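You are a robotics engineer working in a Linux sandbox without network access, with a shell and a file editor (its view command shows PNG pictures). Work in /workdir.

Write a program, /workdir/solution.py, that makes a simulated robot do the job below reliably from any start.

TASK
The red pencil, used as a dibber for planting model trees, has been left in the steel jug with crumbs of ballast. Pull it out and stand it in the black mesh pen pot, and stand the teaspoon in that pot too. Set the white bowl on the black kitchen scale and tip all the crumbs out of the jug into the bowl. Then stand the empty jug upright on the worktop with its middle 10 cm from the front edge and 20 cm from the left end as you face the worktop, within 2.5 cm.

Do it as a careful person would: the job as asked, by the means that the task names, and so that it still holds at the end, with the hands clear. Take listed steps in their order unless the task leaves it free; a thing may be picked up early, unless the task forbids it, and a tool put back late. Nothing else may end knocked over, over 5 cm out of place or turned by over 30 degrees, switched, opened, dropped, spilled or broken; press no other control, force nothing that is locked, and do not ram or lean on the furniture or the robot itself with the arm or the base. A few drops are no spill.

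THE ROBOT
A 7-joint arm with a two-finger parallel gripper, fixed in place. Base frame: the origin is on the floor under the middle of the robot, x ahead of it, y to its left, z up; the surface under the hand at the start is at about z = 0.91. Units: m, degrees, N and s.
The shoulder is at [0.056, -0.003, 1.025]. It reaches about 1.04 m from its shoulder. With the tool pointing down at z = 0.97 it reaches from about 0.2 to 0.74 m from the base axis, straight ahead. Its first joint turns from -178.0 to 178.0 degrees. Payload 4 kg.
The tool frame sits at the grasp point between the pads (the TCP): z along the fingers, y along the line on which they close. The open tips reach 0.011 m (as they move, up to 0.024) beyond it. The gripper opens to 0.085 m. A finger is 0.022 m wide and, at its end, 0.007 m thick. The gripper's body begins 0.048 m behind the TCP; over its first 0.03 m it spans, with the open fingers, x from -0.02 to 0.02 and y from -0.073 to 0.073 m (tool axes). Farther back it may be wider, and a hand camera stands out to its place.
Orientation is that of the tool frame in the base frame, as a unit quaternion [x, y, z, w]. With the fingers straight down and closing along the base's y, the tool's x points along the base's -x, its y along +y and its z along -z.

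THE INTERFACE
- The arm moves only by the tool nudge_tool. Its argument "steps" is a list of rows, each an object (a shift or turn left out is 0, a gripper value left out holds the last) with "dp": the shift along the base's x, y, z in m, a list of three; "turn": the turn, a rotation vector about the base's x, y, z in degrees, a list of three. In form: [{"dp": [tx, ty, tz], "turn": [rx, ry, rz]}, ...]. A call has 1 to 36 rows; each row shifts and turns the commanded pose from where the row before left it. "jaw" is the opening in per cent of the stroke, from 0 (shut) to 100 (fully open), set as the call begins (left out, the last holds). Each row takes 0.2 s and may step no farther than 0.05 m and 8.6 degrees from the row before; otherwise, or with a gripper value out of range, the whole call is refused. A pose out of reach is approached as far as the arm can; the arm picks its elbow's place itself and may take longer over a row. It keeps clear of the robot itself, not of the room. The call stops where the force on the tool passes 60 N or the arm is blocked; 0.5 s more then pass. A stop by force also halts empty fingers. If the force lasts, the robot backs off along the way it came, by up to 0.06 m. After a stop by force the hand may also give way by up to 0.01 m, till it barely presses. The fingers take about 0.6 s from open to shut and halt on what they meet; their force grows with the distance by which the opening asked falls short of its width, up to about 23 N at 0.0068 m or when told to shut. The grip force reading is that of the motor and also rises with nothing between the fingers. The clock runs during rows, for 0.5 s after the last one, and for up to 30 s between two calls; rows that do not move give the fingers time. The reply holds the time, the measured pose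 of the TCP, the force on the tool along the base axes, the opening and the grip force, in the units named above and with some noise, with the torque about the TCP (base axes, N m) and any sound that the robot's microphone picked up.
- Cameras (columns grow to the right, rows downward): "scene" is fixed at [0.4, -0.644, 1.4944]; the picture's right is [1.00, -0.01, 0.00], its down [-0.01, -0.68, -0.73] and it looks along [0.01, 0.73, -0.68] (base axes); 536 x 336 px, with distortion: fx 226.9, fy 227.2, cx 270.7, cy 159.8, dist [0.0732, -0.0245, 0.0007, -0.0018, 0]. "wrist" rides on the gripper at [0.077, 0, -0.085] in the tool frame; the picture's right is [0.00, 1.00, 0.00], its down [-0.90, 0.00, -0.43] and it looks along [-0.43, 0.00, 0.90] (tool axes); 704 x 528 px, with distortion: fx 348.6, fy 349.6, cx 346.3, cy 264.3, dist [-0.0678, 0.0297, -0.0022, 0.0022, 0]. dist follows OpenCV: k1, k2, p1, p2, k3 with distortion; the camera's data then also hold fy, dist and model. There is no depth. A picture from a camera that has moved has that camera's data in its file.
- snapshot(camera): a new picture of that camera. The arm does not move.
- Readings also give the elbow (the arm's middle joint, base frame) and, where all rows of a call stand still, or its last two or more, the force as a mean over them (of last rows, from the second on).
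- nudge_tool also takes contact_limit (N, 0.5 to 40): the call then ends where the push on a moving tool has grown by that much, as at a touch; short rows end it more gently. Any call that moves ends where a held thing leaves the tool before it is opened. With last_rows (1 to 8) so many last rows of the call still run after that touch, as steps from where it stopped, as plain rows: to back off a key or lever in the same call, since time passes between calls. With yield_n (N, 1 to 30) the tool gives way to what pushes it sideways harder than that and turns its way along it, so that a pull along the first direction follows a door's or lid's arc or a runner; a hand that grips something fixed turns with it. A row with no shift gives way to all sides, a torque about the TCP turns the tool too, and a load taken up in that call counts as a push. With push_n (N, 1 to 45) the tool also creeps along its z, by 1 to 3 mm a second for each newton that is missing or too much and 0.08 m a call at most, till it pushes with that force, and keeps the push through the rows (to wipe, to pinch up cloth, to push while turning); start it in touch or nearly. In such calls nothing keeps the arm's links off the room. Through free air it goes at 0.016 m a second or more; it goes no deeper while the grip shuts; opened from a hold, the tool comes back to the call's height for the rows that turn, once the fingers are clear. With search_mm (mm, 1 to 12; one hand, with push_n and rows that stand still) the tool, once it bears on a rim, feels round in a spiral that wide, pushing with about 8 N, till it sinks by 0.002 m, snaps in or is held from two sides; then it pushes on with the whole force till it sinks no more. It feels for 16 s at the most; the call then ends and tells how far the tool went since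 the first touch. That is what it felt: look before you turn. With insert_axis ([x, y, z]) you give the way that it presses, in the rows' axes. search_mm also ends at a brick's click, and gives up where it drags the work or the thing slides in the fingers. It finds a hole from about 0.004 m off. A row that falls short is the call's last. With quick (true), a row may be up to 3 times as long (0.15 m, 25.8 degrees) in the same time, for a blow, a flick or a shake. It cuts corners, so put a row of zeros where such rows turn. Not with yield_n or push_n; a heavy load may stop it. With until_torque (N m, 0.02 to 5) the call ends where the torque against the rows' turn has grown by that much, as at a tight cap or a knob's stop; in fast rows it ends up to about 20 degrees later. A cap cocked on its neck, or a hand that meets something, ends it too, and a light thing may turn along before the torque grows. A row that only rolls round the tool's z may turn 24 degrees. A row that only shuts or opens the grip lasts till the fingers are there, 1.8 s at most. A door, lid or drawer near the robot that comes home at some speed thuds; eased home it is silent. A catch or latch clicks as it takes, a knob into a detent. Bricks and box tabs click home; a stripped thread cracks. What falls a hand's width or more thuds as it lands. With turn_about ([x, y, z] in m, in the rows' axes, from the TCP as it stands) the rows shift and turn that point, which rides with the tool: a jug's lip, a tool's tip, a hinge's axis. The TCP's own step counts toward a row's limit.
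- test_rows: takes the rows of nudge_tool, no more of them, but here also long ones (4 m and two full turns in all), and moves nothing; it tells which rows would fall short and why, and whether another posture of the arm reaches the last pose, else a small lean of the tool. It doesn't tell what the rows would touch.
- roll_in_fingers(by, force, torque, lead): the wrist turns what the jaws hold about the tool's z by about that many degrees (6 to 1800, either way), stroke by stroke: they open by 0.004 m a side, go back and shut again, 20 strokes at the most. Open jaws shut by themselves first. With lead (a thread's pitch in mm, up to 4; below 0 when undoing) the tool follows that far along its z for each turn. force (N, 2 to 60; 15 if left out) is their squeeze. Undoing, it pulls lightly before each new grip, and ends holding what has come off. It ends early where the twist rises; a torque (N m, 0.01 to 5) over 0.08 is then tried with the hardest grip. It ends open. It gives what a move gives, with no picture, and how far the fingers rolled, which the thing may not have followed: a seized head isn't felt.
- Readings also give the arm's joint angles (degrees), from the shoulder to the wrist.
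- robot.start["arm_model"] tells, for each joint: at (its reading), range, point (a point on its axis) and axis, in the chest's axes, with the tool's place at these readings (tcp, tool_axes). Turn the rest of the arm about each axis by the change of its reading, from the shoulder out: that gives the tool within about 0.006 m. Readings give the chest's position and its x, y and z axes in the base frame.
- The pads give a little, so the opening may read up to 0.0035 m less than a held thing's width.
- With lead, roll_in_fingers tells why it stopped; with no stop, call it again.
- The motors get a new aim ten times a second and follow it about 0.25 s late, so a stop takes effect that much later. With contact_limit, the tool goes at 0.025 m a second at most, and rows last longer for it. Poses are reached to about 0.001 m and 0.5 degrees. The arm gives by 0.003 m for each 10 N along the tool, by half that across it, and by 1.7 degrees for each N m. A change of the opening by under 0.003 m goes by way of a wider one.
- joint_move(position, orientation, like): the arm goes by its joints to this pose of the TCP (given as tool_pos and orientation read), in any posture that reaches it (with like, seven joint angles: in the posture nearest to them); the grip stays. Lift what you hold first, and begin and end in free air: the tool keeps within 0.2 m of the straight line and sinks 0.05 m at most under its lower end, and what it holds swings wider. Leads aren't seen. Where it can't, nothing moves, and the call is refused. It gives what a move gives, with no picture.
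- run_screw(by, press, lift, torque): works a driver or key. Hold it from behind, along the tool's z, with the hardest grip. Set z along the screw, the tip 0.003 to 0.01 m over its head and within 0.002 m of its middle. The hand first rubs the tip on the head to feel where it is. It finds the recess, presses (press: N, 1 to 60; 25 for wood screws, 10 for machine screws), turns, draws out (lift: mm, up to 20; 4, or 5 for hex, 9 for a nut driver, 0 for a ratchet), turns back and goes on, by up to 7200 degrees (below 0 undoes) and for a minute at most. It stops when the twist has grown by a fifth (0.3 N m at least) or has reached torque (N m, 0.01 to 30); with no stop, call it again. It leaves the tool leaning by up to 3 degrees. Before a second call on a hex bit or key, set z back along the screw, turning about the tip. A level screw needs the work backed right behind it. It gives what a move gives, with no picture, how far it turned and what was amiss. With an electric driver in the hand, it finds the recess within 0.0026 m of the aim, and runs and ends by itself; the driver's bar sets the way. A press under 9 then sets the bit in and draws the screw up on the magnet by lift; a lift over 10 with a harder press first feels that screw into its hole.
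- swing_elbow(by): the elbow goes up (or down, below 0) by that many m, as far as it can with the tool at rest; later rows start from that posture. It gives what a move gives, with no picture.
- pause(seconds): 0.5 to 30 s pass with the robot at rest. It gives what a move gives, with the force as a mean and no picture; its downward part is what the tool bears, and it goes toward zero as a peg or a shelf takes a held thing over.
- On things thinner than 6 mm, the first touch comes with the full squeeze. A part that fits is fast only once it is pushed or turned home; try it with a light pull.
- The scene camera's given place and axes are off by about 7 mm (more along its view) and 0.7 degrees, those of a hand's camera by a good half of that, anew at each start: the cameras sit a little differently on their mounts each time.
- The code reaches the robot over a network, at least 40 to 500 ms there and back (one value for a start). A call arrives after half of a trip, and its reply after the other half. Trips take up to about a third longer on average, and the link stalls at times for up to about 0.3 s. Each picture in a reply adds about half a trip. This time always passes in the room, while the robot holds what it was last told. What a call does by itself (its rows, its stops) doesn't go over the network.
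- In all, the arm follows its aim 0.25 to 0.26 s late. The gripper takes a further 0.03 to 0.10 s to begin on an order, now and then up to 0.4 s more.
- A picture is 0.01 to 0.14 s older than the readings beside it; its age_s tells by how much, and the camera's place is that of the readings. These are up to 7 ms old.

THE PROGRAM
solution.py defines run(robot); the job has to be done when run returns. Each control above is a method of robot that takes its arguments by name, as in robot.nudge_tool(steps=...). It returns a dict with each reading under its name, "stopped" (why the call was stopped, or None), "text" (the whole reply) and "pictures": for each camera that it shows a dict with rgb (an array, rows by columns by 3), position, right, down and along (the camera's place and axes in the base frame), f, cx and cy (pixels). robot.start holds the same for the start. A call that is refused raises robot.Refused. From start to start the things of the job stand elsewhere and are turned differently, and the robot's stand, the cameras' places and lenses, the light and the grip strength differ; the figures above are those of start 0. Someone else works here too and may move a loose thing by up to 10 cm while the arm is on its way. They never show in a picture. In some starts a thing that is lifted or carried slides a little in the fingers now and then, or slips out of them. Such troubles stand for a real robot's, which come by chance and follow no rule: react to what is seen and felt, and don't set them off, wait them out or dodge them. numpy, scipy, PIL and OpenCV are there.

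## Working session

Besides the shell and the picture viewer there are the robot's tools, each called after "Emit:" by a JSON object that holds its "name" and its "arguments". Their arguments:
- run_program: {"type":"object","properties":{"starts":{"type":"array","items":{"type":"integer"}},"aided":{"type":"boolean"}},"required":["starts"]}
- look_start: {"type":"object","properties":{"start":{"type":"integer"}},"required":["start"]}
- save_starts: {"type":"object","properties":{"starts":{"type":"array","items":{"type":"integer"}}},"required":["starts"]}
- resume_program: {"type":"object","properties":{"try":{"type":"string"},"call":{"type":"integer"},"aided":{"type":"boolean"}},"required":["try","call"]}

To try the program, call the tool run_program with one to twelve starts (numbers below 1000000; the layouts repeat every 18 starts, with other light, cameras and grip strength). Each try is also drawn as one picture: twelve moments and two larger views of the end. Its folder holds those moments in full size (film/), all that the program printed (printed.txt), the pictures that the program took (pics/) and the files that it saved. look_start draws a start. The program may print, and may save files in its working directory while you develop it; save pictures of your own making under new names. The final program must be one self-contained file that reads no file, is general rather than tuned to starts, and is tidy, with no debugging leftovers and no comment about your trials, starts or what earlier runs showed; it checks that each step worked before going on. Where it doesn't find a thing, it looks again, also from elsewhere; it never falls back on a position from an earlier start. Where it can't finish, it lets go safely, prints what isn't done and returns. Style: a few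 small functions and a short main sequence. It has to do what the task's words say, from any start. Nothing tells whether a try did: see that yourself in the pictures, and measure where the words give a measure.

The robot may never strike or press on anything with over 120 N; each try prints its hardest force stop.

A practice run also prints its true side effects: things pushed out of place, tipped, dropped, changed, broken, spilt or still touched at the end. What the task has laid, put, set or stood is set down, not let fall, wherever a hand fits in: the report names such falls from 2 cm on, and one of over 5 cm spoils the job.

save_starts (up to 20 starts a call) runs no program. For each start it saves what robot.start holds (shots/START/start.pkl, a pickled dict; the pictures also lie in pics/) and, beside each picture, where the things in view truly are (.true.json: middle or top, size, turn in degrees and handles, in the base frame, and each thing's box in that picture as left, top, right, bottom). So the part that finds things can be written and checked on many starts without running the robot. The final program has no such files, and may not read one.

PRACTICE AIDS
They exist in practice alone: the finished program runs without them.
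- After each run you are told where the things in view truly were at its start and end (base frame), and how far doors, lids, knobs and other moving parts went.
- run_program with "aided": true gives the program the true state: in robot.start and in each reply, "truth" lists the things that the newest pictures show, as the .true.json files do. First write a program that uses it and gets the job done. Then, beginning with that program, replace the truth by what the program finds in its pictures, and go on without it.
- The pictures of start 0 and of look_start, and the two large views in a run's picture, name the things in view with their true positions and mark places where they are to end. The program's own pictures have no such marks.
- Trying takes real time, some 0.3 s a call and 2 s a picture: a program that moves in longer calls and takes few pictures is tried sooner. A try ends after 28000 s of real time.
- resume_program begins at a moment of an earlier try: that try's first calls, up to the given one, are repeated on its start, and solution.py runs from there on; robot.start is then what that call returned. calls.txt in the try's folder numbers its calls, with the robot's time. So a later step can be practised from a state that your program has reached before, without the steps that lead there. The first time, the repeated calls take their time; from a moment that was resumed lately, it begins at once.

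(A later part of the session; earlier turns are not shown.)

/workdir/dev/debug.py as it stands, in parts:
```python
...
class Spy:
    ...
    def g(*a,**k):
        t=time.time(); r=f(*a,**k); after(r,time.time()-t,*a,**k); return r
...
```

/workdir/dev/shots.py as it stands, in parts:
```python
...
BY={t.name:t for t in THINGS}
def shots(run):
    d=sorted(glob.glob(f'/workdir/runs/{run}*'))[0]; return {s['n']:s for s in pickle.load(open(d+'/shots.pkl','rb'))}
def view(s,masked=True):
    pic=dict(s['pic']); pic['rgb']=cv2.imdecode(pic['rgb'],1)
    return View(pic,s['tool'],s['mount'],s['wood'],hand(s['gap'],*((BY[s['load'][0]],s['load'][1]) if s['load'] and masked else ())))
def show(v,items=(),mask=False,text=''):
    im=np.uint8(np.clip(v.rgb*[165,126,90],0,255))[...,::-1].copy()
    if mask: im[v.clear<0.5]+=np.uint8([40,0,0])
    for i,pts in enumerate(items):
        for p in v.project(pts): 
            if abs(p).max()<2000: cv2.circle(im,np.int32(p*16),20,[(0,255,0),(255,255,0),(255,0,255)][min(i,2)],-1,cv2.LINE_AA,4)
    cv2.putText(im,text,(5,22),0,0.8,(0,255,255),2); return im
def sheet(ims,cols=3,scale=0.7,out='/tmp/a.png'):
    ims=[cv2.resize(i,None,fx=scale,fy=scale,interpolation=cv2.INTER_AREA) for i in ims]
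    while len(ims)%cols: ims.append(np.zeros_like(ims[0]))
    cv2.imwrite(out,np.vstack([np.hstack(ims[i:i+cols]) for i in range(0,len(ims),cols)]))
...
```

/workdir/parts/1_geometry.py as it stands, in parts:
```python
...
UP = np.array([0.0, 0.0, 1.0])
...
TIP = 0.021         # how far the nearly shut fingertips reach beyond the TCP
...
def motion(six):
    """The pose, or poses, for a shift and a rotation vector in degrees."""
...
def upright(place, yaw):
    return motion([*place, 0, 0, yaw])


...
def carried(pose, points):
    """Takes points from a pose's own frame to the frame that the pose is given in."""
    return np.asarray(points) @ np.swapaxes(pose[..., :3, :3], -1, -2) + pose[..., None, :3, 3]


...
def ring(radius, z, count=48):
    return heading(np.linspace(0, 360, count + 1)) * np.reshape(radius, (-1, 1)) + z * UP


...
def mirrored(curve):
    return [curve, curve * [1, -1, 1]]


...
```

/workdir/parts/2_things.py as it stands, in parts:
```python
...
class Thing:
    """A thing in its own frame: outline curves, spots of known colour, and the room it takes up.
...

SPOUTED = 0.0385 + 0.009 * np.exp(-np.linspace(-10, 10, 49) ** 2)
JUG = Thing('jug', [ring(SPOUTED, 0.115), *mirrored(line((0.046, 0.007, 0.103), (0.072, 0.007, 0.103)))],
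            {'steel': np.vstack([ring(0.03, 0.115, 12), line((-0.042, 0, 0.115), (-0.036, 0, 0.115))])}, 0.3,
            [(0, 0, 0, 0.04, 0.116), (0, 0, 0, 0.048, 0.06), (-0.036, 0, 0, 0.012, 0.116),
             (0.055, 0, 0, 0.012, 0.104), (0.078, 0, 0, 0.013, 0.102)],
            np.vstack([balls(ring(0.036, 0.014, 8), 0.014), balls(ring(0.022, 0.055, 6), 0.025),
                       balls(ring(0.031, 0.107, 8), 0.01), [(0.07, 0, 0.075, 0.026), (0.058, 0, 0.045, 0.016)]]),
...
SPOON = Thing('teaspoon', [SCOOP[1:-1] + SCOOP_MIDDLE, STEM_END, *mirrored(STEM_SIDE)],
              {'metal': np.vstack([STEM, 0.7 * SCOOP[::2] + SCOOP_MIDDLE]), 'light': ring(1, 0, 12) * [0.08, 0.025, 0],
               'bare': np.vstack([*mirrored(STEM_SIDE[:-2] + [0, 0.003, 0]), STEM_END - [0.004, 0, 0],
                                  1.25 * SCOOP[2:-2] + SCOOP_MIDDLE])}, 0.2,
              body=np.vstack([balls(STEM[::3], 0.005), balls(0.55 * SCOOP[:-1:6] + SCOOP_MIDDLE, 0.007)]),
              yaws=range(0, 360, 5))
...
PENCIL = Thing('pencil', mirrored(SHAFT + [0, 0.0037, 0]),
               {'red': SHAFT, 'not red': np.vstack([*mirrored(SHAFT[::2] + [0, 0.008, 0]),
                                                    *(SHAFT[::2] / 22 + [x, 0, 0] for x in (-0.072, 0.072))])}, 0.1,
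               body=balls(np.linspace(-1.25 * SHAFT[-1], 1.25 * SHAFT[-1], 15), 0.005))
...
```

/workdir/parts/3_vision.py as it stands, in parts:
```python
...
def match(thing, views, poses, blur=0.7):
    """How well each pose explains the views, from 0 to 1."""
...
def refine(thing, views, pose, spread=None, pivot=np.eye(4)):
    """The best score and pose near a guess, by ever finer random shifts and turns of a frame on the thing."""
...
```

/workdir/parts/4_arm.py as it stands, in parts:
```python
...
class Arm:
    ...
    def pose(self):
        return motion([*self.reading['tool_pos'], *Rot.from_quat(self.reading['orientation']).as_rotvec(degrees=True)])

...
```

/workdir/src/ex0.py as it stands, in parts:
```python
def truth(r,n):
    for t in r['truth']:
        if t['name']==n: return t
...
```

```bash
cd /workdir && cat dev/t_jug.py dev/common.py dev/data.py; ls runs | tail -8; ls runs/016_start4; cat runs/016_start4/log.txt | cut -c1-170 | tail -75
```

```text
from plan import *
H=hand(0.085); keep=[3,4,5,6,10,11,12,13,14,15,16,17,18]
Hd=Thing('h',[SHAFT],{},1,[(0,0,0,0.04,0.116),(-0.036,0,0,0.012,0.116),(0.055,0,0,0.009,0.104),(0.066,0,0,0.009,0.104),(0.078,0,0,0.011,0.1)])
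if len(sys.argv)==1:
  for tilt in (58,66,74,82,90):
    o=f'{tilt}: '
    for toward in (0,20,35,45,55,65,115,125,135,145,160,180):
        g=frame(0.102*UP,slant(toward,tilt),-heading(toward+90)); 
        fin=np.array([(x,y,z,0.003) for x in (-0.008,0.008) for y in (-0.046,0.046) for z in np.arange(-0.03,0.01,0.005)]); palm=np.array([(x,y,-0.052,0.004) for x in (-0.012,0,0.012) for y in np.arange(-0.03,0.031,0.01)])
        o+=f" {toward}:"+'/'.join(f"{(Hd.distance(carried(g,b[:,:3]))-b[:,3]).min()*1e3:.0f}" for b in (fin,palm,H[keep]))
    print(o)
def pours2(room,grip,turn,up,back,final):
    bowl=room.poses[BOWL][:3,3]+0.068*UP
    for toward in range(0,360,15):
        side=bearing(grip[:3,2])+turn; lip=0.039*heading(side)+0.115*UP; keys=[]
        for tilt in (20,45,70,95,120,final):
            spot=bowl-0.015*heading(toward)-back*heading(toward-turn)+(up+max(0,0.125*np.cos(np.radians(tilt-8))))*UP
            pose=upright(spot,toward-side)@upright(-lip,0); keys.append(turned(pose,heading(toward+90),tilt,spot)@grip)
        yield 0,keys,grip
for s in map(int,sys.argv[1:]):
    arm,room=world(s); P=room.poses; del P[SPOON]; P[PENCIL]=upright(P[POT][:3,3]+[-0.01,0.01,0.076],135)@motion([0,0,0,0,-55,0]); P[BOWL]=upright(carried(P[SCALE],[PAN])[0],0)
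    goal=carried(P[CORNER],[[0.1,-0.2,0.002]])[0]; print('layout',s)
    for tilt in (58,66,74,82):
        o=f' {tilt} take '
        for toward in (-130,-50,-35,0,35,45,55,130,145):
            g=frame(0.102*UP,slant(toward,tilt),-heading(toward+90)); w=arm.ranked(takes(P[JUG],[(0,g,g)]),hand(0.085),[JUG]); o+=f" {toward}:{w[0].cost:.1f}" if w else ''
        g=frame(0.102*UP,slant(45,tilt),-heading(135)); sh=hand(0.08,JUG,g); w=arm.ranked(onto(goal,g,JUG_MIDDLE),sh,[JUG]); o+=f" | put {len(w)} {w[0].cost if w else 0:.1f} | pour"
        for turn in (-90,-75,-60,60,75,90):
            for up,back in ((0.022,0),(0.035,0.015)):
                w=arm.ranked(pours2(room,g,turn,up,back,140),sh,[JUG]); o+=f" {turn}{'ab'[back>0]}:{len(w)},{w[0].cost:.1f}" if w else ''
        print(o)
from data import *
import time
for f in ('1_geometry','2_things','3_vision'): exec(open(f'/workdir/parts/{f}.py').read())
np.set_printoptions(precision=1,suppress=True,linewidth=200)
M=pickle.load(open('/workdir/dev/mounts.pkl','rb'))
def getviews(s,cal=True):
    v,T=load(sets()[s]); m0,m=M[s]
    a=np.vstack([o[0]['rgb'][::4,::4].reshape(-1,3) for o in v]).astype(float)
    wood=np.median(a[woody(a)&(a[:,0]>70)],0)
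    return [View(o[0],frame(o[0]['position'],o[0]['along'],o[0]['down'])@inv(m0),m if cal else m0,wood,hand(o[2])) for o in v],T,wood
def show(view,items=()):
    im=np.uint8(np.clip(view.rgb*[165,126,90],0,255))[...,::-1].copy(); im[view.clear<0.5]+=np.uint8([40,0,0])
    for pts in items:
        for p in view.project(pts): 
            if abs(p).max()<2000: cv2.circle(im,np.int32(p*16),16,(0,255,0),-1,cv2.LINE_AA,4)
    return im
NAMES={'jug':'ballast jug','pen pot':'pen pot','bowl':'mixing bowl','scale':'kitchen scale','teaspoon':'teaspoon','tins':'small enamel tin','pencil':'pencil'}
import pickle,glob,numpy as np,sys,re
sys.path.insert(0,'/workdir')
def sets():
    out={}
    for f in glob.glob('/workdir/runs/01[12]_start*/views.pkl'):
        out[int(re.search(r'start(\d+)',f).group(1))]=f
    return dict(sorted(out.items(),key=lambda kv:kv[0]%18))
def load(f):
    v=pickle.load(open(f,'rb')); T={}
    for o in v:
        for t in o[1]:
            if t['name']=='small enamel tin' and t['centre'][2]<1: continue
            T[t['name']]=t
    return v,T
012_start32
012_start33
012_start34
013_start6
014_start4
015_start4
016_start4
016_start6
calls.txt
film
film.png
log.txt
pics
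printed.txt
shots.pkl
solution.py
 track #128 bowl 0.43 vis 0.92 err[0.9 0.5 0.0] yaw 0/63 slope 0 tilt 0/0 z[0.91, 0.978]
 track #131 bowl 0.30 vis 0.79 err[1.2 1.1 0.0] yaw 0/63 slope 0 tilt 0/0 z[0.91, 0.978]
 jaw #133 0 -> 12.4
 load #136 bowl 0.20 gap 12.4 grip [-62 -23 48] 22/22 err[-5.5 -2.3 3.4] yaw -1/64 slope 0 tilt 0/1 z[0.95, 1.022]
 go #138 t276 n9 c-1.4 [557 36 1090] -44/16 [12 19 0.5 78 13 75 -60]
  held #140 bowl gap 12.4 err[-2.9 -1.6 5.4] yaw 19/87 slope 14 tilt 27/26 z[0.982, 1.116]
 search scale n1 0.22 [598 0.6 910] err[0.4 0.6 0.0] yaw -0/-90 slope 0 tilt 0/0 z[0.91, 0.928]
 go #141 t283 n11 c2.4 [566 -42 1018] 41/22 [-18 20 -2.3 92 -21 58 -25]
 load #143 bowl 0.17 gap 12.4 grip [-62 -23 48] 22/22 err[-3.7 -3.5 3.9] yaw 20/85 slope 0 tilt 0/1 z[0.966, 1.036]
  held #145 bowl gap 12.4 err[-3.7 -3.5 3.8] yaw 20/85 slope 0 tilt 0/1 z[0.966, 1.036]
 track #145 scale 0.11 vis 0.46 err[0.3 0.6 0.0] yaw -0/-90 slope 0 tilt 0/0 z[0.91, 0.928]
   stop 147 nudge_tool stopped in row 9: the force on the tool changed by as much as was asked; the commanded pose now lies on the row's line, as far along as the tool go
 touch #147 1.1 [0.2 -0.4 -1.5] [-18 22 -2.9 96 -22 52 -22]
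 jaw #148 0.0324 -> 32.9
 go #151 t298 n6 c-1.5 [564 -2.2 1159] -0/16 [-0.8 15 -0.4 71 0.0 79 0.1]
 search bowl n1 0.52 [621 4.7 928] err[0.8 -0.3 0.0] yaw 0/85 slope 0 tilt 0/0 z[0.928, 0.996]
 go #155 t306 n6 c-1.0 [627 190 1170] 7/30 [22 18 -0.5 70 8.7 63 -26]
 search jug n1 0.47 [716 203 910] err[-0.1 -0.3 0.0] yaw -41/-40 slope 0 tilt 0/0 z[0.91, 1.026]
 jaw #158 0.085 -> 85.2
 go #160 t325 n4 c3.4 [695 206 1131] -6/58 [32 21 0.7 92 67 34 -85]
 track #162 jug 0.42 vis 1.00 err[-0.5 -0.5 0.0] yaw -40/-40 slope 0 tilt 0/0 z[0.91, 1.026]
 track #165 jug 0.39 vis 1.00 err[0.2 -1.0 0.0] yaw -41/-40 slope 0 tilt 0/0 z[0.91, 1.026]
 jaw #167 0 -> 78.1
 load #170 jug 0.19 gap 78.1 grip [0.0 -0.2 101] 35/38 err[12 -1.3 8.5] yaw -42/-41 slope 16 tilt 20/0 z[0.949, 1.066]
SETBACK 170 the arm finds no way there
 go #172 t343 n15 c0.8 [700 210 1059] -25/38 [32 35 0.8 67 36 60 -70]
   stop 174 nudge_tool stopped in row 8: the force on the tool changed by as much as was asked; the commanded pose now lies on the row's line, as far along as the tool go
 touch #174 1.2 [0.3 -0.4 -2.4] [33 37 2.1 72 38 55 -74]
 jaw #175 0.085 -> 85.4
 go #178 t356 n12 c-1.0 [609 196 1170] 8/30 [24 16 -0.6 72 9.5 62 -28]
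 search jug n1 0.49 [679 221 910] err[0.1 -0.0 0.0] yaw -59/-59 slope 0 tilt 0/0 z[0.91, 1.026]
 jaw #181 0.085 -> 85.4
 go #183 t367 n4 c3.3 [660 230 1131] -24/58 [44 28 1.2 81 62 61 -94]
 track #185 jug 0.38 vis 1.00 err[1.1 -1.0 0.0] yaw -59/-59 slope 0 tilt 0/0 z[0.91, 1.026]
 track #188 jug 0.35 vis 1.00 err[1.0 -1.8 0.0] yaw -58/-59 slope 0 tilt 0/0 z[0.91, 1.026]
 jaw #190 0 -> 78.0
 load #193 jug 0.14 gap 78.0 grip [0.0 0.0 102] 35/58 err[1.3 -0.7 0.2] yaw -58/-59 slope 0 tilt 0/0 z[0.95, 1.066]
 go #198 t397 n1 c1.8 [612 -50 1141] 41/41 [13 23 58 83 -61 82 105]
 load #200 jug 0.20 gap 77.5 grip [0.1 0.7 104] 35/62 err[-5.0 -8.8 -1.4] yaw 13/16 slope 11 tilt 23/10 z[1.03, 1.164]
  held #202 jug gap 77.5 err[-5.0 -8.8 -1.5] yaw 13/16 slope 11 tilt 23/10 z[1.03, 1.164]
 track #202 bowl 0.20 vis 0.52 err[-0.0 1.1 0.0] yaw 0/85 slope 0 tilt 0/0 z[0.928, 0.996]
 go #203 t403 n1 c1.3 [610 -48 1142] 41/45 [13 23 59 86 -65 83 109]
 load #205 jug 0.19 gap 77.5 grip [0.1 0.7 104] 35/62 err[-5.0 -8.2 -2.3] yaw 14/17 slope 8 tilt 20/9 z[1.029, 1.168]
  held #207 jug gap 77.5 err[-5.0 -8.2 -2.4] yaw 14/17 slope 8 tilt 20/9 z[1.029, 1.168]
 track #207 bowl 0.15 vis 0.45 err[0.9 0.4 0.0] yaw 0/85 slope 0 tilt 0/0 z[0.928, 0.996]
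  held #212 jug gap 77.5 err[-2.4 5.2 8.2] yaw -32/-25 slope 12 tilt 150/135 z[0.977, 1.17]
  held #214 jug gap 77.5 err[-2.3 5.3 8.1] yaw -32/-25 slope 12 tilt 150/135 z[0.977, 1.17]
  held #217 jug gap 77.5 err[-4.5 -9.3 -2.3] yaw 13/17 slope 8 tilt 20/10 z[1.03, 1.17]
 go #219 t436 n10 c0.7 [476 340 1056] 115/61 [8.6 39 -2.2 80 -57 88 121]
 load #221 jug 0.17 gap 77.5 grip [0.1 0.7 104] 35/62 err[5.1 -8.0 -4.6] yaw 80/79 slope 0 tilt 0/17 z[0.936, 1.095]
  held #223 jug gap 77.5 err[5.1 -8.0 -4.7] yaw 80/79 slope 0 tilt 0/17 z[0.936, 1.095]
 track #223 corner of the worktop 0.24 vis 0.57 
   stop 224 nudge_tool stopped in row 7: the force on the tool changed by as much as was asked; the commanded pose now lies on the row's line, as far along as the tool go
 touch #224 7.8 [-0.3 0.8 -0.3] [8.3 41 -2.7 82 -57 85 125]
 jaw #225 0.085 -> 85.2
 go #228 t452 n9 c-1.4 [479 288 1189] 90/16 [27 22 1.8 54 -15 96 62]
 search jug n1 0.54 [465 359 910] err[0.8 0.4 0.0] yaw 76/76 slope 0 tilt 0/0 z[0.91, 1.026]
SETBACK 230 the jug is not on its place
 go #232 t456 n6 c-1.5 [467 307 1189] 90/16 [29 22 1.3 54 -14 96 59]
 search jug n1 0.52 [464 359 910] err[-0.1 0.4 0.0] yaw 76/76 slope 0 tilt 0/0 z[0.91, 1.026]
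 jaw #235 0.085 -> 85.2
 go #237 t467 n4 c1.5 [470 341 1133] 110/50 [14 28 1.7 74 -50 88 104]
 track #239 jug 0.52 vis 1.00 err[0.6 0.2 0.0] yaw 75/76 slope 0 tilt 0/0 z[0.91, 1.026]
 track #242 jug 0.50 vis 1.00 err[0.8 0.4 0.0] yaw 75/76 slope 0 tilt 0/0 z[0.91, 1.026]
 jaw #244 0 -> 78.0
 load #247 jug 0.29 gap 78.0 grip [-1.1 -0.3 103] 35/45 err[-0.1 4.3 1.2] yaw 75/75 slope 4 tilt 5/0 z[0.948, 1.065]
 go #249 t483 n11 c0.6 [476 339 1054] 115/45 [17 33 2.0 75 -45 84 110]
 load #251 jug 0.30 gap 78.0 grip [-1.1 -0.3 103] 35/45 err[-1.0 4.0 1.2] yaw 80/81 slope 0 tilt 0/5 z[0.943, 1.074]
  held #253 jug gap 78.0 err[-1.0 4.0 1.1] yaw 80/81 slope 0 tilt 0/5 z[0.943, 1.074]
 track #253 corner of the worktop 0.51 vis 0.91 
   stop 255 nudge_tool stopped in row 7: the force on the tool changed by as much as was asked; the commanded pose now lies on the row's line, as far along as the tool go
 touch #255 1.2 [0.9 0.3 -1.9] [16 35 1.1 80 -46 79 115]
 jaw #256 0.085 -> 85.1
 go #259 t499 n9 c-1.4 [479 287 1189] 90/16 [27 22 2.2 54 -15 96 63]
 search jug n1 0.45 [479 332 910] err[0.9 -0.8 0.0] yaw 80/80 slope 0 tilt 0/0 z[0.91, 1.026]
```

View /workdir/start0/pics/000_scene.png

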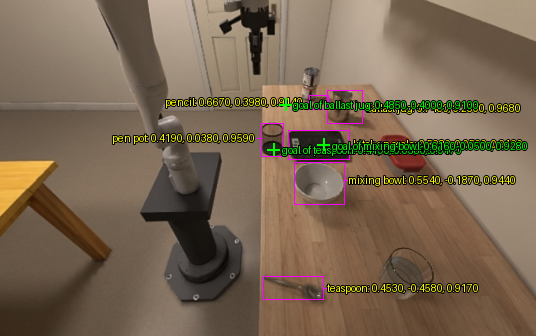

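```bash
cd /workdir/dev && export OMP_NUM_THREADS=1 && cat > t_j2.py <<'E'
from shots import *
S=shots('016_start4'); ims=[]
for n in (180,193,200,217,230,247):
    s=S[min(S,key=lambda k:abs(k-n))]; ims.append(show(view(s),text=str(s['n'])))
sheet(ims,3,0.7)
print(S[217]['truth'].keys(), S[217]['truth']['ballast jug'])
E
python t_j2.py
```

```text
dict_keys(['pencil', 'pen pot', 'teaspoon', 'mixing bowl', 'kitchen scale pan', 'ballast jug', 'hobby cupboard worktop', 'kitchen scale', 'kitchen scale tare button', 'lid', 'spares box']) {'name': 'ballast jug', 'centre': [0.633, -0.051, 1.1], 'size': [0.14, 0.096, 0.116], 'yaw': 17.0, 'tilt': 10, 'foot_top_z': [1.03, 1.17], 'handles': [[0.697, -0.03, 1.121]]}
```

View /tmp/a.png

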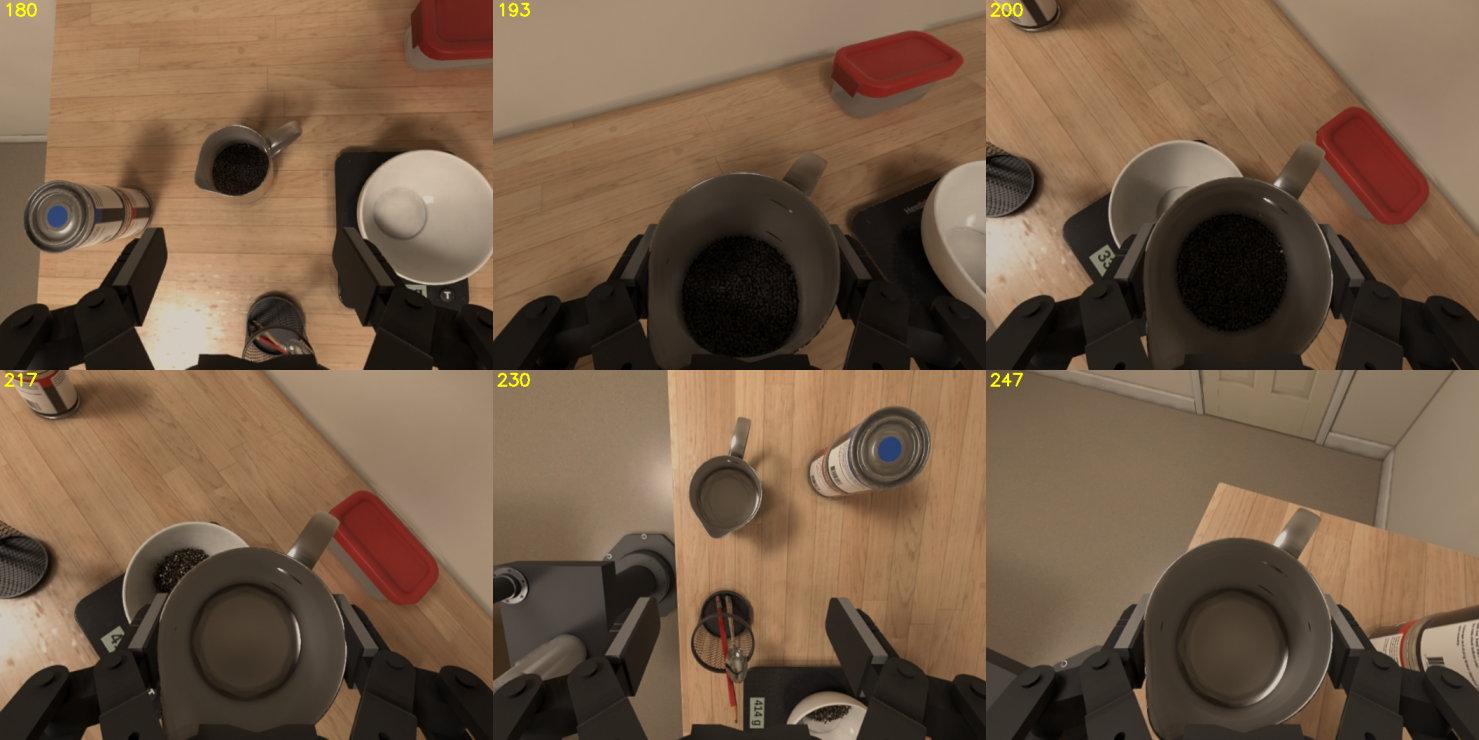

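```bash
cd /workdir && python - <<'E'
import re
p='parts/2_things.py'; s=open(p).read()
s=s.replace("JUG = Thing('jug', [ring(SPOUTED, 0.115), *mirrored(","JUG = Thing('jug', [ring(SPOUTED, 0.115), ring(0.046, 0.005, 24), *mirrored(")
open(p,'w').write(s)
E
cd dev && export OMP_NUM_THREADS=1 && cat t_find.py && cat > t_in2.py <<'E'
from shots import *
NAMES={'jug':'ballast jug','bowl':'mixing bowl','teaspoon':'teaspoon','pencil':'pencil'}
def off(thing,pose,truth):
    t=truth.get(NAMES.get(thing.name))
    if t is None: return ''
    mid={'jug':[0.021,0,0.058],'bowl':[0,0,0.034],'teaspoon':[0,0,0.007]}.get(thing.name,[0,0,0])
    e=carried(pose,[mid])[0]-t['centre']
    return f"err{e*1e3} tilt {np.degrees(np.arccos(np.clip(pose[2,2],-1,1))):.0f}/{t.get('tilt')}"
for run in sys.argv[2:]:
  S=shots(run); first=None
  for n,s in S.items():
    if not s['load'] or s['load'][0]!=sys.argv[1]: first=None; continue
    thing=BY[s['load'][0]]; first=s['load'][1] if first is None else first; grip=first
    views=[view(s,False)]; pose=s['tool']@inv(grip)
    pads = grip @ upright(0.7 * TIP * UP * (thing in (PENCIL, SPOON)), 0)
    angles=np.arange(-70,71,2)
    swung = pose @ pads @ motion([(dx,0,dz,0,a,0) for a in angles for dx,dz in ((0,0),(-0.004*np.sin(1.),0.004*np.cos(1.)))]) @ inv(pads)
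    m=match(thing, views, swung, 3); guess = swung[m.argmax()]
    score, seen = refine(thing, views, guess, [0.003, 0.0007, 0.003, 0, 3, 0], pads)
    s0,p0=refine(thing, views, pose, [0.003, 0.0007, 0.003, 0, 3, 0], pads)
    print(run[-2:],n,f'{match(thing, views, pose[None])[0]:.2f}',off(thing,pose,s['truth']),f'| near {s0:.2f}',off(thing,p0,s['truth']),f'| a{angles[m.argmax()//2]} {score:.2f}',off(thing,seen,s['truth']))
E
python t_in2.py jug 016_start4 016_start6
```

```text
from common import *
from multiprocessing import Pool
cv2.setNumThreads(1)
things=[globals()[n] for n in sys.argv[1:]]
def one(s):
    views,T=getviews(s); o=f'{s:2d}'
    for th in things:
        t=time.time(); r=search(th,views[:6]); sc,P=r[0]; tp=true_pose(th,T)
        other=[a for a,Q in r if np.linalg.norm((Q-P)[:2,3])>0.02]
        e=np.r_[(P[:2,3]-tp[:2])*1e3,(bearing(P[:3,0])-tp[2]+180)%360-180] if tp else np.r_[P[:2,3]*1e3,0]
        o+=f' | {th.name[:4]} {sc:.2f}/{max(other+[0]):.2f} {e[0]:+5.1f} {e[1]:+5.1f}'+(f' {e[2]:+3.0f}' if len(th.yaws)>1 else '')
    return o+f' {time.time()-t:.1f}s'
with Pool(2) as p: print('\n'.join(p.map(one,list(sets()))))
t4 170 0.08 err[-1.3  0.2 -0.5] tilt 0/0 | near 0.23 err[-0.2 -0.5  1.7] tilt 1/0 | a2 0.22 err[ 1.2 -0.6  1.9] tilt 2/0
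t4 193 0.14 err[ 1.3 -0.5  0.1] tilt 0/0 | near 0.18 err[ 0.8 -0.9  2.7] tilt 1/0 | a0 0.18 err[ 0.8 -0.9  2.7] tilt 1/0
t4 200 0.03 err[-3.2 -5.  -0. ] tilt 20/10 | near 0.17 err[-3.9 -5.   2.2] tilt 16/10 | a0 0.17 err[-1.9 -4.8 -0.3] tilt 16/10
t4 202 0.04 err[-3.2 -5.  -0.1] tilt 20/10 | near 0.17 err[-4.9 -6.5  2.4] tilt 18/10 | a0 0.18 err[-1.5 -6.5 -5.8] tilt 20/10
t4 205 0.02 err[-3.3 -4.5 -0.8] tilt 17/9 | near 0.16 err[-4.7 -5.2  1.5] tilt 14/9 | a32 0.14 err[ 9.1 13.   5. ] tilt 19/9
t4 207 0.04 err[-3.3 -4.5 -0.9] tilt 17/9 | near 0.18 err[-5.  -5.8  1.7] tilt 15/9 | a0 0.17 err[-2.6 -5.9 -4.7] tilt 17/9
t4 212 0.01 err[-1.6  3.7  4.2] tilt 147/135 | near 0.02 err[-0.7  4.2  1.7] tilt 146/135 | a10 0.04 err[ 1.4 -1.2 -2.5] tilt 138/135
t4 214 0.01 err[-1.5  3.8  4.1] tilt 147/135 | near 0.02 err[-2.1  4.   4.5] tilt 147/135 | a10 0.04 err[ 1.5 -2.3 -0.7] tilt 138/135
t4 217 0.01 err[-2.8 -5.5 -0.8] tilt 17/10 | near 0.17 err[-2.7 -5.   1.3] tilt 13/10 | a10 0.23 err[ 0.8 -0.2  2.6] tilt 10/10
t4 221 0.03 err[ 3.1 -5.2 -1.7] tilt 4/17 | near 0.17 err[ 5.6 -8.  -1.6] tilt 3/17 | a10 0.23 err[0.7 1.2 2.3] tilt 18/17
t4 223 0.02 err[ 3.  -5.2 -1.8] tilt 4/17 | near 0.17 err[ 5.7 -7.9 -1.7] tilt 3/17 | a10 0.22 err[0.7 1.2 2.1] tilt 18/17
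t4 247 0.18 err[ 1.1 -0.5  0.2] tilt 0/0 | near 0.26 err[ 0.9 -0.   2.2] tilt 0/0 | a2 0.26 err[1.1 0.2 0.4] tilt 1/0
t4 251 0.19 err[ 0.6 -0.8  0.6] tilt 5/5 | near 0.27 err[ 0.7 -0.2  0.8] tilt 6/5 | a2 0.27 err[ 0.8 -0.2  0.6] tilt 6/5
t4 253 0.19 err[ 0.6 -0.8  0.5] tilt 5/5 | near 0.27 err[ 0.7 -0.3  0.7] tilt 6/5 | a2 0.27 err[ 0.7 -0.3  0.8] tilt 6/5
t6 207 0.12 err[ 0.5 -1.  -0.3] tilt 0/1 | near 0.23 err[-0.  -0.2  1.8] tilt 0/1 | a2 0.23 err[-0.1 -0.2  1.8] tilt 0/1
t6 232 0.15 err[-1.  -1.1  0.9] tilt 0/0 | near 0.20 err[-2.7  0.5 -0.9] tilt 1/0 | a0 0.20 err[-2.7  0.5 -0.9] tilt 1/0
t6 251 0.11 err[ 0.2 -2.1  1.3] tilt 0/0 | near 0.25 err[0.1 0.9 1.2] tilt 2/0 | a2 0.25 err[0.1 1.  1.1] tilt 2/0
t6 275 0.16 err[ 0.2 -0.9  0. ] tilt 0/0 | near 0.21 err[ 0.4 -0.2  1.1] tilt 1/0 | a2 0.23 err[ 0.8 -0.1  1. ] tilt 1/0
t6 279 0.07 err[2.3 1.5 6. ] tilt 20/19 | near 0.17 err[ 2.1 -1.5  1.2] tilt 18/19 | a0 0.17 err[ 2.1 -1.5  1.3] tilt 18/19
t6 281 0.06 err[2.3 1.5 5.9] tilt 20/19 | near 0.15 err[ 1.5 -0.8  1.4] tilt 18/19 | a0 0.18 err[ 2.3 -1.   0.9] tilt 18/19
t6 284 0.06 err[2.5 1.4 6. ] tilt 19/18 | near 0.17 err[ 1.  -2.3  2.6] tilt 19/18 | a0 0.18 err[ 2.7 -1.8  1.6] tilt 18/18
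t6 286 0.07 err[2.5 1.4 5.9] tilt 19/18 | near 0.17 err[ 3.  -1.1  0.4] tilt 16/18 | a0 0.16 err[ 2.8 -1.2  0.2] tilt 16/18
t6 291 0.01 err[-16.9  48.2  29.2] tilt 148/89 | near 0.03 err[-16.1  43.3  30.5] tilt 145/89 | a4 0.03 err[-16.3  43.   30.5] tilt 145/89
t6 293 0.01 err[-16.9  48.2  29.2] tilt 148/89 | near 0.03 err[-15.7  42.8  31. ] tilt 144/89 | a4 0.04 err[-16.6  41.2  34.8] tilt 145/89
t6 296 0.05 err[-17.8 -24.   22.2] tilt 19/22 | near 0.12 err[-16.7 -23.   19. ] tilt 20/22 | a-14 0.14 err[-21.8 -29.4  19.3] tilt 27/22
t6 300 0.04 err[ 21.2 -28.4  12.3] tilt 2/38 | near 0.12 err[ 19.9 -26.4   9.3] tilt 0/38 | a-14 0.11 err[ 27.3 -37.4  15.7] tilt 13/38
t6 302 0.04 err[ 21.2 -28.4  12.3] tilt 2/38 | near 0.12 err[ 19.6 -26.    8.8] tilt 1/38 | a-14 0.11 err[ 25.1 -35.   14.2] tilt 11/38
t6 305 0.03 err[ 20.7 -28.1  12.3] tilt 0/36 | near 0.10 err[ 19.3 -25.7  11. ] tilt 0/36 | a-12 0.13 err[ 23.7 -32.5  11.8] tilt 9/36
t6 307 0.04 err[ 20.6 -28.1  12.3] tilt 0/36 | near 0.10 err[ 18.4 -24.4   9.8] tilt 1/36 | a-14 0.13 err[ 23.7 -33.1  11.9] tilt 9/36
t6 332 0.15 err[-0.1 -1.1  0.5] tilt 0/1 | near 0.21 err[ 0.  -0.9  2. ] tilt 0/1 | a2 0.22 err[ 0.1 -1.2  2.7] tilt 0/1
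t6 335 0.15 err[ 0.2 -0.9  0.3] tilt 0/0 | near 0.20 err[ 0.6 -0.4  1.3] tilt 1/0 | a2 0.21 err[ 0.5 -0.8  2.4] tilt 0/0
t6 337 0.16 err[ 0.1 -0.9  0.3] tilt 0/0 | near 0.21 err[ 0.3 -0.9  2.5] tilt 0/0 | a2 0.21 err[ 0.4 -0.9  2.4] tilt 0/0
```

```bash
cd /workdir/dev && export OMP_NUM_THREADS=1 && cat > t_j3.py <<'E'
from shots import *
S=shots('016_start4'); ims=[]
g0=S[193]['load'][1]
for n,a in ((193,0),(200,10),(217,10),(247,None)):
    s=S[n]; g=g0 if a is not None else s['load'][1]; pose=s['tool']@inv(g)
    pose=pose@g@motion([0,0,0,0,a or 0,0])@inv(g)
    v=view(s,False); im=show(v,[carried(pose,JUG.points)],mask=True,text=str(n))
    ims.append(im[180:,140:580])
sheet(ims,2,1.6)
E
python t_j3.py
```

```text
(no output)
```

View /tmp/a.png

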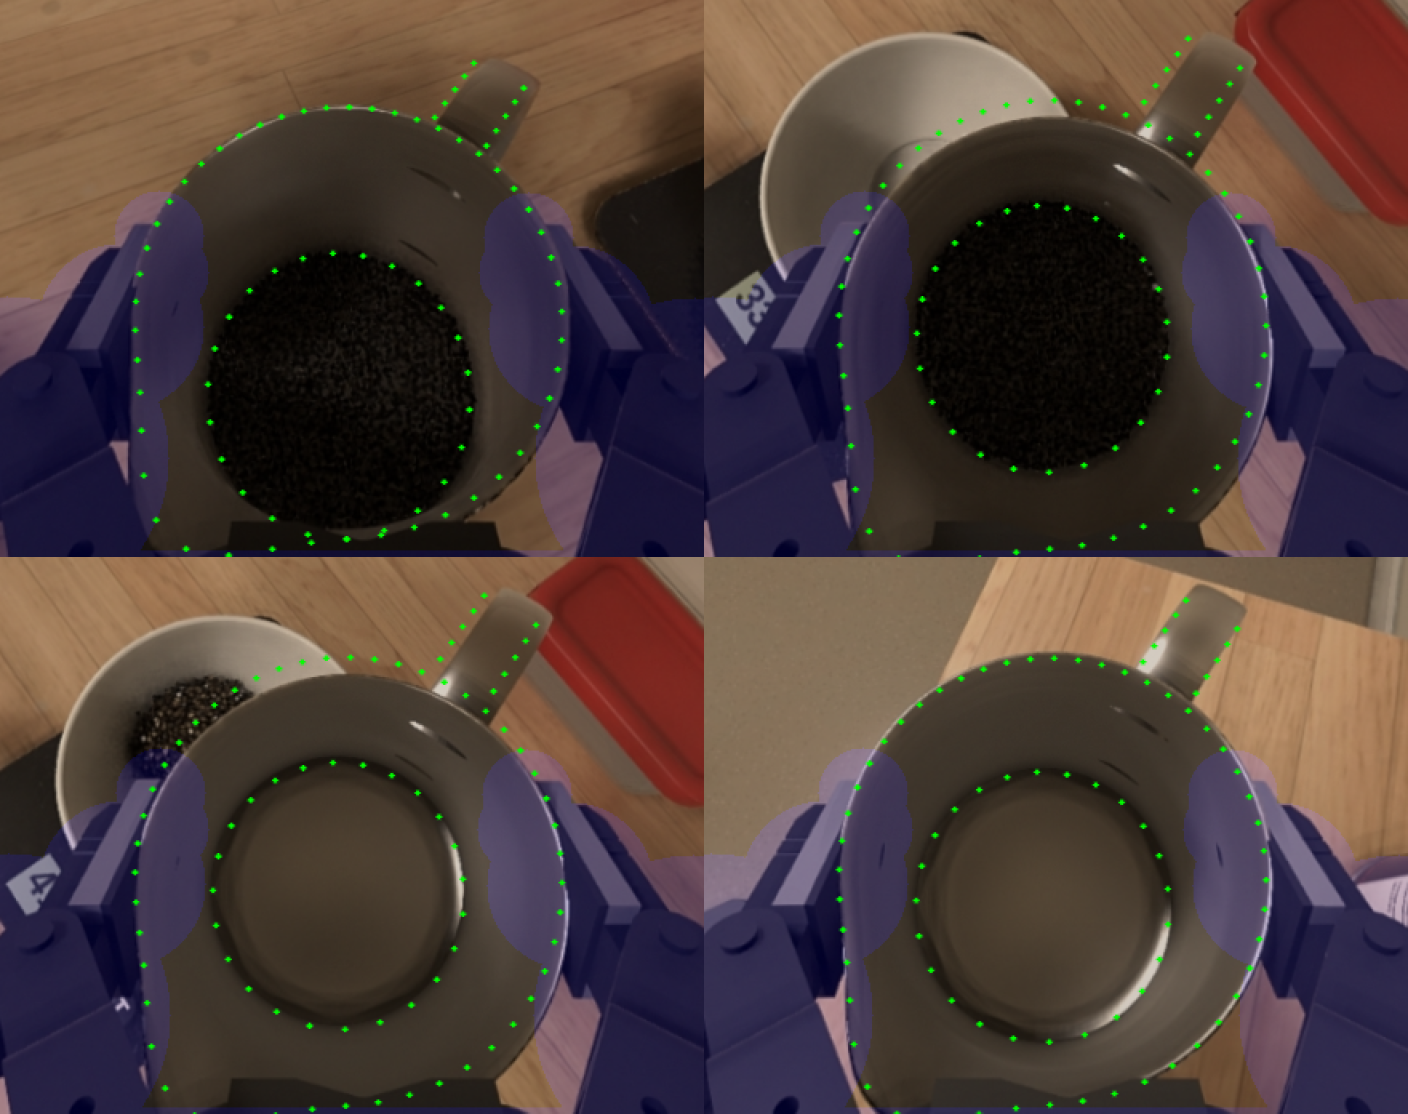

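```bash
cd /workdir && sed -i 's/^SPOUTED = 0.0385/SPOUTED = 0.039/' parts/2_things.py && cd dev && export OMP_NUM_THREADS=1 && cat > t_in2.py <<'E'
from shots import *
import time
NAMES={'jug':'ballast jug','bowl':'mixing bowl','teaspoon':'teaspoon','pencil':'pencil'}
def off(thing,pose,truth):
    t=truth.get(NAMES.get(thing.name))
    if t is None: return ''
    mid={'jug':[0.021,0,0.058],'bowl':[0,0,0.034],'teaspoon':[0,0,0.007]}.get(thing.name,[0,0,0])
    e=carried(pose,[mid])[0]-t['centre']
    return f"err{e*1e3} tilt {np.degrees(np.arccos(np.clip(pose[2,2],-1,1))):.0f}/{t.get('tilt')}"
def held(thing,views,pose,grip):
    pads = grip @ upright(0.7 * TIP * UP * (thing in (PENCIL, SPOON)), 0)
    slips = np.array(list(product(np.arange(-0.012,0.013,0.002),[0],np.arange(-0.012,0.013,0.002),[0],range(-60,61,2),[0])))
    poses = pose @ pads @ motion(slips) @ inv(pads)
    m = match(thing, views, poses, 3) / (1 + norm(slips / [0.03,1,0.03,1,70,1], axis=1) ** 2)
    i=m.argmax()
    return (*refine(thing, views, poses[i], [0.002, 0.0007, 0.002, 0, 2, 0], pads), slips[i])
if __name__=='__main__':
 for run in sys.argv[2:]:
  S=shots(run); first=None; last=0
  for n,s in S.items():
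    if not s['load'] or s['load'][0]!=sys.argv[1]: first=None; continue
    if n-last<=2: continue
    last=n
    thing=BY[s['load'][0]]; first=s['load'][1] if first is None else first; grip=first
    views=[view(s,False)]; pose=s['tool']@inv(grip); t=time.time()
    score,seen,sl=held(thing,views,pose,grip)
    print(run[-2:],n,f'{match(thing, views, pose[None])[0]:.2f}',off(thing,pose,s['truth']),f'| {sl[[0,2,4]]*[1e3,1e3,1]} {score:.2f}',off(thing,seen,s['truth']),f'{time.time()-t:.1f}s')
E
python t_in2.py jug 016_start4 016_start6; for t in bowl pencil teaspoon; do python t_in2.py $t 016_start4 016_start6; done
```

```text
t4 170 0.10 err[-1.3  0.2 -0.5] tilt 0/0 | [2. 0. 0.] 0.22 err[-0.  -0.5  1.1] tilt 0/0 0.5s
t4 193 0.15 err[ 1.3 -0.5  0.1] tilt 0/0 | [0. 0. 0.] 0.18 err[ 1.6 -1.1  1. ] tilt 1/0 0.3s
t4 200 0.02 err[-3.2 -5.  -0. ] tilt 20/10 | [-4. -2. 12.] 0.21 err[ 1.  -0.3  0.8] tilt 11/10 0.3s
t4 205 0.02 err[-3.3 -4.5 -0.8] tilt 17/9 | [-4. -2. 12.] 0.21 err[0.8 0.3 0.6] tilt 10/9 0.3s
t4 212 0.00 err[-1.6  3.7  4.2] tilt 147/135 | [ 2.  0. 10.] 0.04 err[ 1.9 -0.  -5.7] tilt 138/135 0.3s
t4 217 0.01 err[-2.8 -5.5 -0.8] tilt 17/10 | [-4. -2. 12.] 0.22 err[ 0.6 -0.7  1.1] tilt 10/10 0.3s
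t4 221 0.02 err[ 3.1 -5.2 -1.7] tilt 4/17 | [-4. -2. 14.] 0.22 err[0.6 1.5 1. ] tilt 18/17 0.3s
t4 247 0.21 err[ 1.1 -0.5  0.2] tilt 0/0 | [0. 2. 0.] 0.27 err[ 0.8  1.9 -1.2] tilt 1/0 0.4s
t4 251 0.23 err[ 0.6 -0.8  0.6] tilt 5/5 | [0. 0. 2.] 0.28 err[ 0.2  1.6 -0.9] tilt 4/5 0.4s
t6 207 0.11 err[ 0.5 -1.  -0.3] tilt 0/1 | [2. 0. 0.] 0.22 err[-0.2  0.1  0.8] tilt 0/1 0.4s
t6 232 0.15 err[-1.  -1.1  0.9] tilt 0/0 | [-2.  2.  0.] 0.20 err[-2.4  0.6 -2.2] tilt 1/0 0.3s
t6 251 0.11 err[ 0.2 -2.1  1.3] tilt 0/0 | [0. 2. 2.] 0.25 err[ 0.2  1.3 -0.1] tilt 2/0 0.3s
t6 275 0.17 err[ 0.2 -0.9  0. ] tilt 0/0 | [0. 0. 2.] 0.20 err[ 1.1  3.  -2.9] tilt 3/0 0.3s
t6 279 0.07 err[2.3 1.5 6. ] tilt 20/19 | [-6.  2.  2.] 0.17 err[ 2.2 -1.6  0.3] tilt 18/19 0.3s
t6 284 0.06 err[2.5 1.4 6. ] tilt 19/18 | [-6.  2.  2.] 0.18 err[ 3.2 -1.7 -0.1] tilt 17/18 0.3s
t6 291 0.00 err[-16.9  48.2  29.2] tilt 148/89 | [-8.  6.  4.] 0.04 err[-16.8  38.2  39.1] tilt 145/89 0.3s
t6 296 0.03 err[-17.8 -24.   22.2] tilt 19/22 | [-6.  8. -2.] 0.17 err[-17.2 -25.5  11.5] tilt 20/22 0.3s
t6 300 0.02 err[ 21.2 -28.4  12.3] tilt 2/38 | [-6.  8. -2.] 0.15 err[ 19.5 -25.5   3.1] tilt 1/38 0.3s
t6 305 0.02 err[ 20.7 -28.1  12.3] tilt 0/36 | [-6.  8. -2.] 0.16 err[ 19.6 -25.7   3.2] tilt 1/36 0.3s
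t6 332 0.16 err[-0.1 -1.1  0.5] tilt 0/1 | [0. 2. 0.] 0.21 err[ 0.1 -1.1  1.6] tilt 0/1 0.4s
t6 335 0.17 err[ 0.2 -0.9  0.3] tilt 0/0 | [0. 2. 0.] 0.20 err[ 0.5 -0.6  1.2] tilt 1/0 0.3s
t4 136 0.02 err[-4.2 -1.6 -2.7] tilt 1/1 | [-2. -8.  2.] 0.20 err[-6.7 -3.   3.8] tilt 1/1 0.2s
t4 140 0.02 err[-2.5 -3.2 -0.5] tilt 26/26 | [-2. -6.  2.] 0.18 err[-4.1 -1.5  6.5] tilt 28/26 0.2s
t4 143 0.01 err[-2.8 -2.4 -2.4] tilt 1/1 | [-2. -6.  2.] 0.19 err[-4.8 -3.1  4. ] tilt 1/1 0.2s
t6 129 0.02 err[-3.5 -0.2 -2.1] tilt 1/1 | [ 0. -6.  0.] 0.17 err[-6.1 -0.4  3.7] tilt 1/1 0.2s
t6 133 0.03 err[ 0.3 -4.8 -0.7] tilt 27/27 | [-2. -6.  2.] 0.20 err[-1.4 -3.8  4.8] tilt 27/27 0.2s
t6 137 0.01 err[-4.1  0.1 -2.4] tilt 11/11 | [ 0. -6.  0.] 0.13 err[-5.8 -1.3  3.7] tilt 11/11 0.2s
t6 141 0.01 err[-3.3 -0.7 -2.2] tilt 13/14 | [ 0. -6.  0.] 0.14 err[-5.4  0.7  3.6] tilt 14/14 0.2s
t6 169 0.01 err[-2.7 -3.1 -1.9] tilt 1/2 | [-2. -6.  2.] 0.16 err[-6.3 -4.5  5.3] tilt 2/2 0.3s
t6 172 0.03 err[ 1.1 -4.8 -0.2] tilt 27/26 | [-2. -6.  2.] 0.19 err[-1.5 -4.7  6. ] tilt 27/26 0.3s
t6 176 0.01 err[-6.2 -0.5 -0.5] tilt 11/9 | [-2. -6.  2.] 0.10 err[-7.1 -1.3  4.9] tilt 9/9 0.2s
t6 179 0.02 err[-5.1 -1.9 -0.7] tilt 0/3 | [-2. -6.  2.] 0.15 err[-5.4 -0.8  4.4] tilt 2/3 0.2s
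t4 45 0.31 err[-1.5 -3.9  2.1] tilt 0/103 | [ 4.  6. -2.] 0.43 err[ 5.3  4.6 -6.3] tilt 4/103 0.4s
t4 49 0.32 err[-1.5 -2.8  3.5] tilt 19/102 | [ 4.  6. -2.] 0.46 err[ 3.5  3.  -8.3] tilt 23/102 0.3s
t4 56 0.39 err[-0.5  1.4  4.9] tilt 76/93 | [ 6.  4. -4.] 0.51 err[  1.7  -1.9 -10.4] tilt 82/93 0.4s
t4 62 0.30 err[-0.5  1.5  4.5] tilt 76/93 | [  6.   4. -10.] 0.46 err[ 4.6 -6.7 -2.9] tilt 86/93 0.4s
t6 43 0.23 err[-1.8 -4.4  1. ] tilt 34/21 | [ 6.  4. -6.] 0.34 err[  1.  -12.4  -9.1] tilt 40/21 0.4s
t6 47 0.19 err[ 3.9 -3.3  1.1] tilt 9/40 | [ 6.  6. -6.] 0.33 err[ 10.1 -10.2 -11. ] tilt 18/40 0.3s
t6 52 0.21 err[ 0.1 -4.1 -1.8] tilt 76/81 | [ 6.  8. -6.] 0.34 err[ -1.9   5.3 -17.9] tilt 85/81 0.4s
t6 58 0.10 err[ 1.3 -4.2 -2.3] tilt 76/82 | [ 6. 12. -4.] 0.22 err[ -0.4   3.  -14.8] tilt 81/82 0.3s
t4 92 0.07 err[ 1.3 -1.7  2.3] tilt 0/4 | [ 2.  6. -6.] 0.10 err[ 4.  -5.1 -0. ] tilt 7/4 0.4s
t4 99 0.03 err[2.5 2.4 0.8] tilt 29/26 | [ 6.  0. -6.] 0.05 err[5.9 6.  1.6] tilt 36/26 0.5s
t4 103 0.02 err[-0.8  2.4 -1.8] tilt 80/77 | [ 2.  2. -2.] 0.03 err[-0.7  2.9 -4.5] tilt 82/77 0.4s
t4 109 0.00 err[-1.3  2.3 -1.5] tilt 80/77 | [ 2. -8. -2.] 0.01 err[-3.5  6.4  3.7] tilt 82/77 0.4s
t6 88 0.08 err[1.3 0.5 2.4] tilt 0/1 | [  8.   8. -12.] 0.11 err[ 9.8  4.5 -1.5] tilt 11/1 0.4s
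t6 92 0.05 err[1.3 0.9 1.8] tilt 19/17 | [ 4.  4. -6.] 0.06 err[ 3.3  3.5 -2. ] tilt 25/17 0.4s
t6 96 0.04 err[-0.1 -2.3 -0.4] tilt 80/77 | [ 4.  4. -6.] 0.04 err[ 0.  -1.3 -5.4] tilt 86/77 0.4s
t6 102 0.02 err[ 0.3 -2.  -0.3] tilt 80/78 | [  4.  10. -34.] 0.03 err[-1.6 10.2 -7.8] tilt 116/78 0.4s
```

```bash
cd /workdir/dev && export OMP_NUM_THREADS=1 && cat > t_in3.py <<'E'
from shots import *
import copy
ims=[]
for run,ns in (('016_start4',(92,99,103,109,45,56)),('016_start6',(88,92,96,102,43,52))):
  S=shots(run)
  for n in ns:
    s=S[n]; thing=BY[s['load'][0]]; grip=s['load'][1]; v=view(s,False); pose=s['tool']@inv(grip)
    pads = grip @ upright(0.7 * TIP * UP, 0); A=np.arange(-60,61,2)
    poses=pose@pads@motion([(0,0,0,0,a,0) for a in A])@inv(pads)
    bare=copy.copy(thing); bare.spots={}
    m0=match(thing,[v],poses,2); m=match(bare,[v],poses,2)
    print(run[-1],n,thing.name,f'col {A[m0.argmax()]} {m0.max():.2f} (0: {m0[30]:.2f}) | edges {A[m.argmax()]} {m.max():.2f}', (m[::5]*100).astype(int))
    ims.append(show(v,[carried(pose,thing.points)],text=str(n))[:,220:480])
sheet(ims,6,0.9)
E
python t_in3.py
```

```text
4 92 teaspoon col -2 0.07 (0: 0.06) | edges -2 0.21 [ 0  3  7 11 15 16 17 14 11 10  9  8  7]
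4 99 teaspoon col 6 0.02 (0: 0.02) | edges -2 0.18 [ 0  2  6  8 13 15 17  9 10  7  6  4  4]
4 103 teaspoon col 0 0.02 (0: 0.02) | edges 0 0.21 [ 0 -1  2  8 12 15 21 14 13 11  9  7  5]
4 109 teaspoon col 34 0.01 (0: 0.00) | edges -2 0.09 [ 0 -2  3  4  6  7  8  6  6  4  3  3  3]
4 45 pencil col 0 0.26 (0: 0.26) | edges -16 0.48 [28 36 39 42 47 46 40 31 24 22 20 19 18]
4 56 pencil col 0 0.33 (0: 0.33) | edges -4 0.53 [25 30 32 39 45 50 50 39 26 22 18 15 16]
6 88 teaspoon col -4 0.08 (0: 0.06) | edges -2 0.22 [ 5 11 14 16 17 18 18 13 12 11  7  4  1]
6 92 teaspoon col -2 0.04 (0: 0.04) | edges 0 0.20 [ 6 10 11 13 13 15 19 12 11  9  5  3 -1]
6 96 teaspoon col -2 0.03 (0: 0.03) | edges 0 0.22 [ 7 12 15 18 18 21 22 14 13 11  9  7  5]
6 102 teaspoon col -38 0.01 (0: 0.01) | edges -2 0.13 [ 3  7  9 10  8  9 12  8  7  5  5  6  3]
6 43 pencil col -2 0.20 (0: 0.20) | edges -10 0.36 [28 31 33 34 35 36 34 29 23 16 11  8  5]
6 52 pencil col -2 0.19 (0: 0.19) | edges -20 0.38 [30 33 36 36 37 36 33 26 18 12  8  7  2]
```

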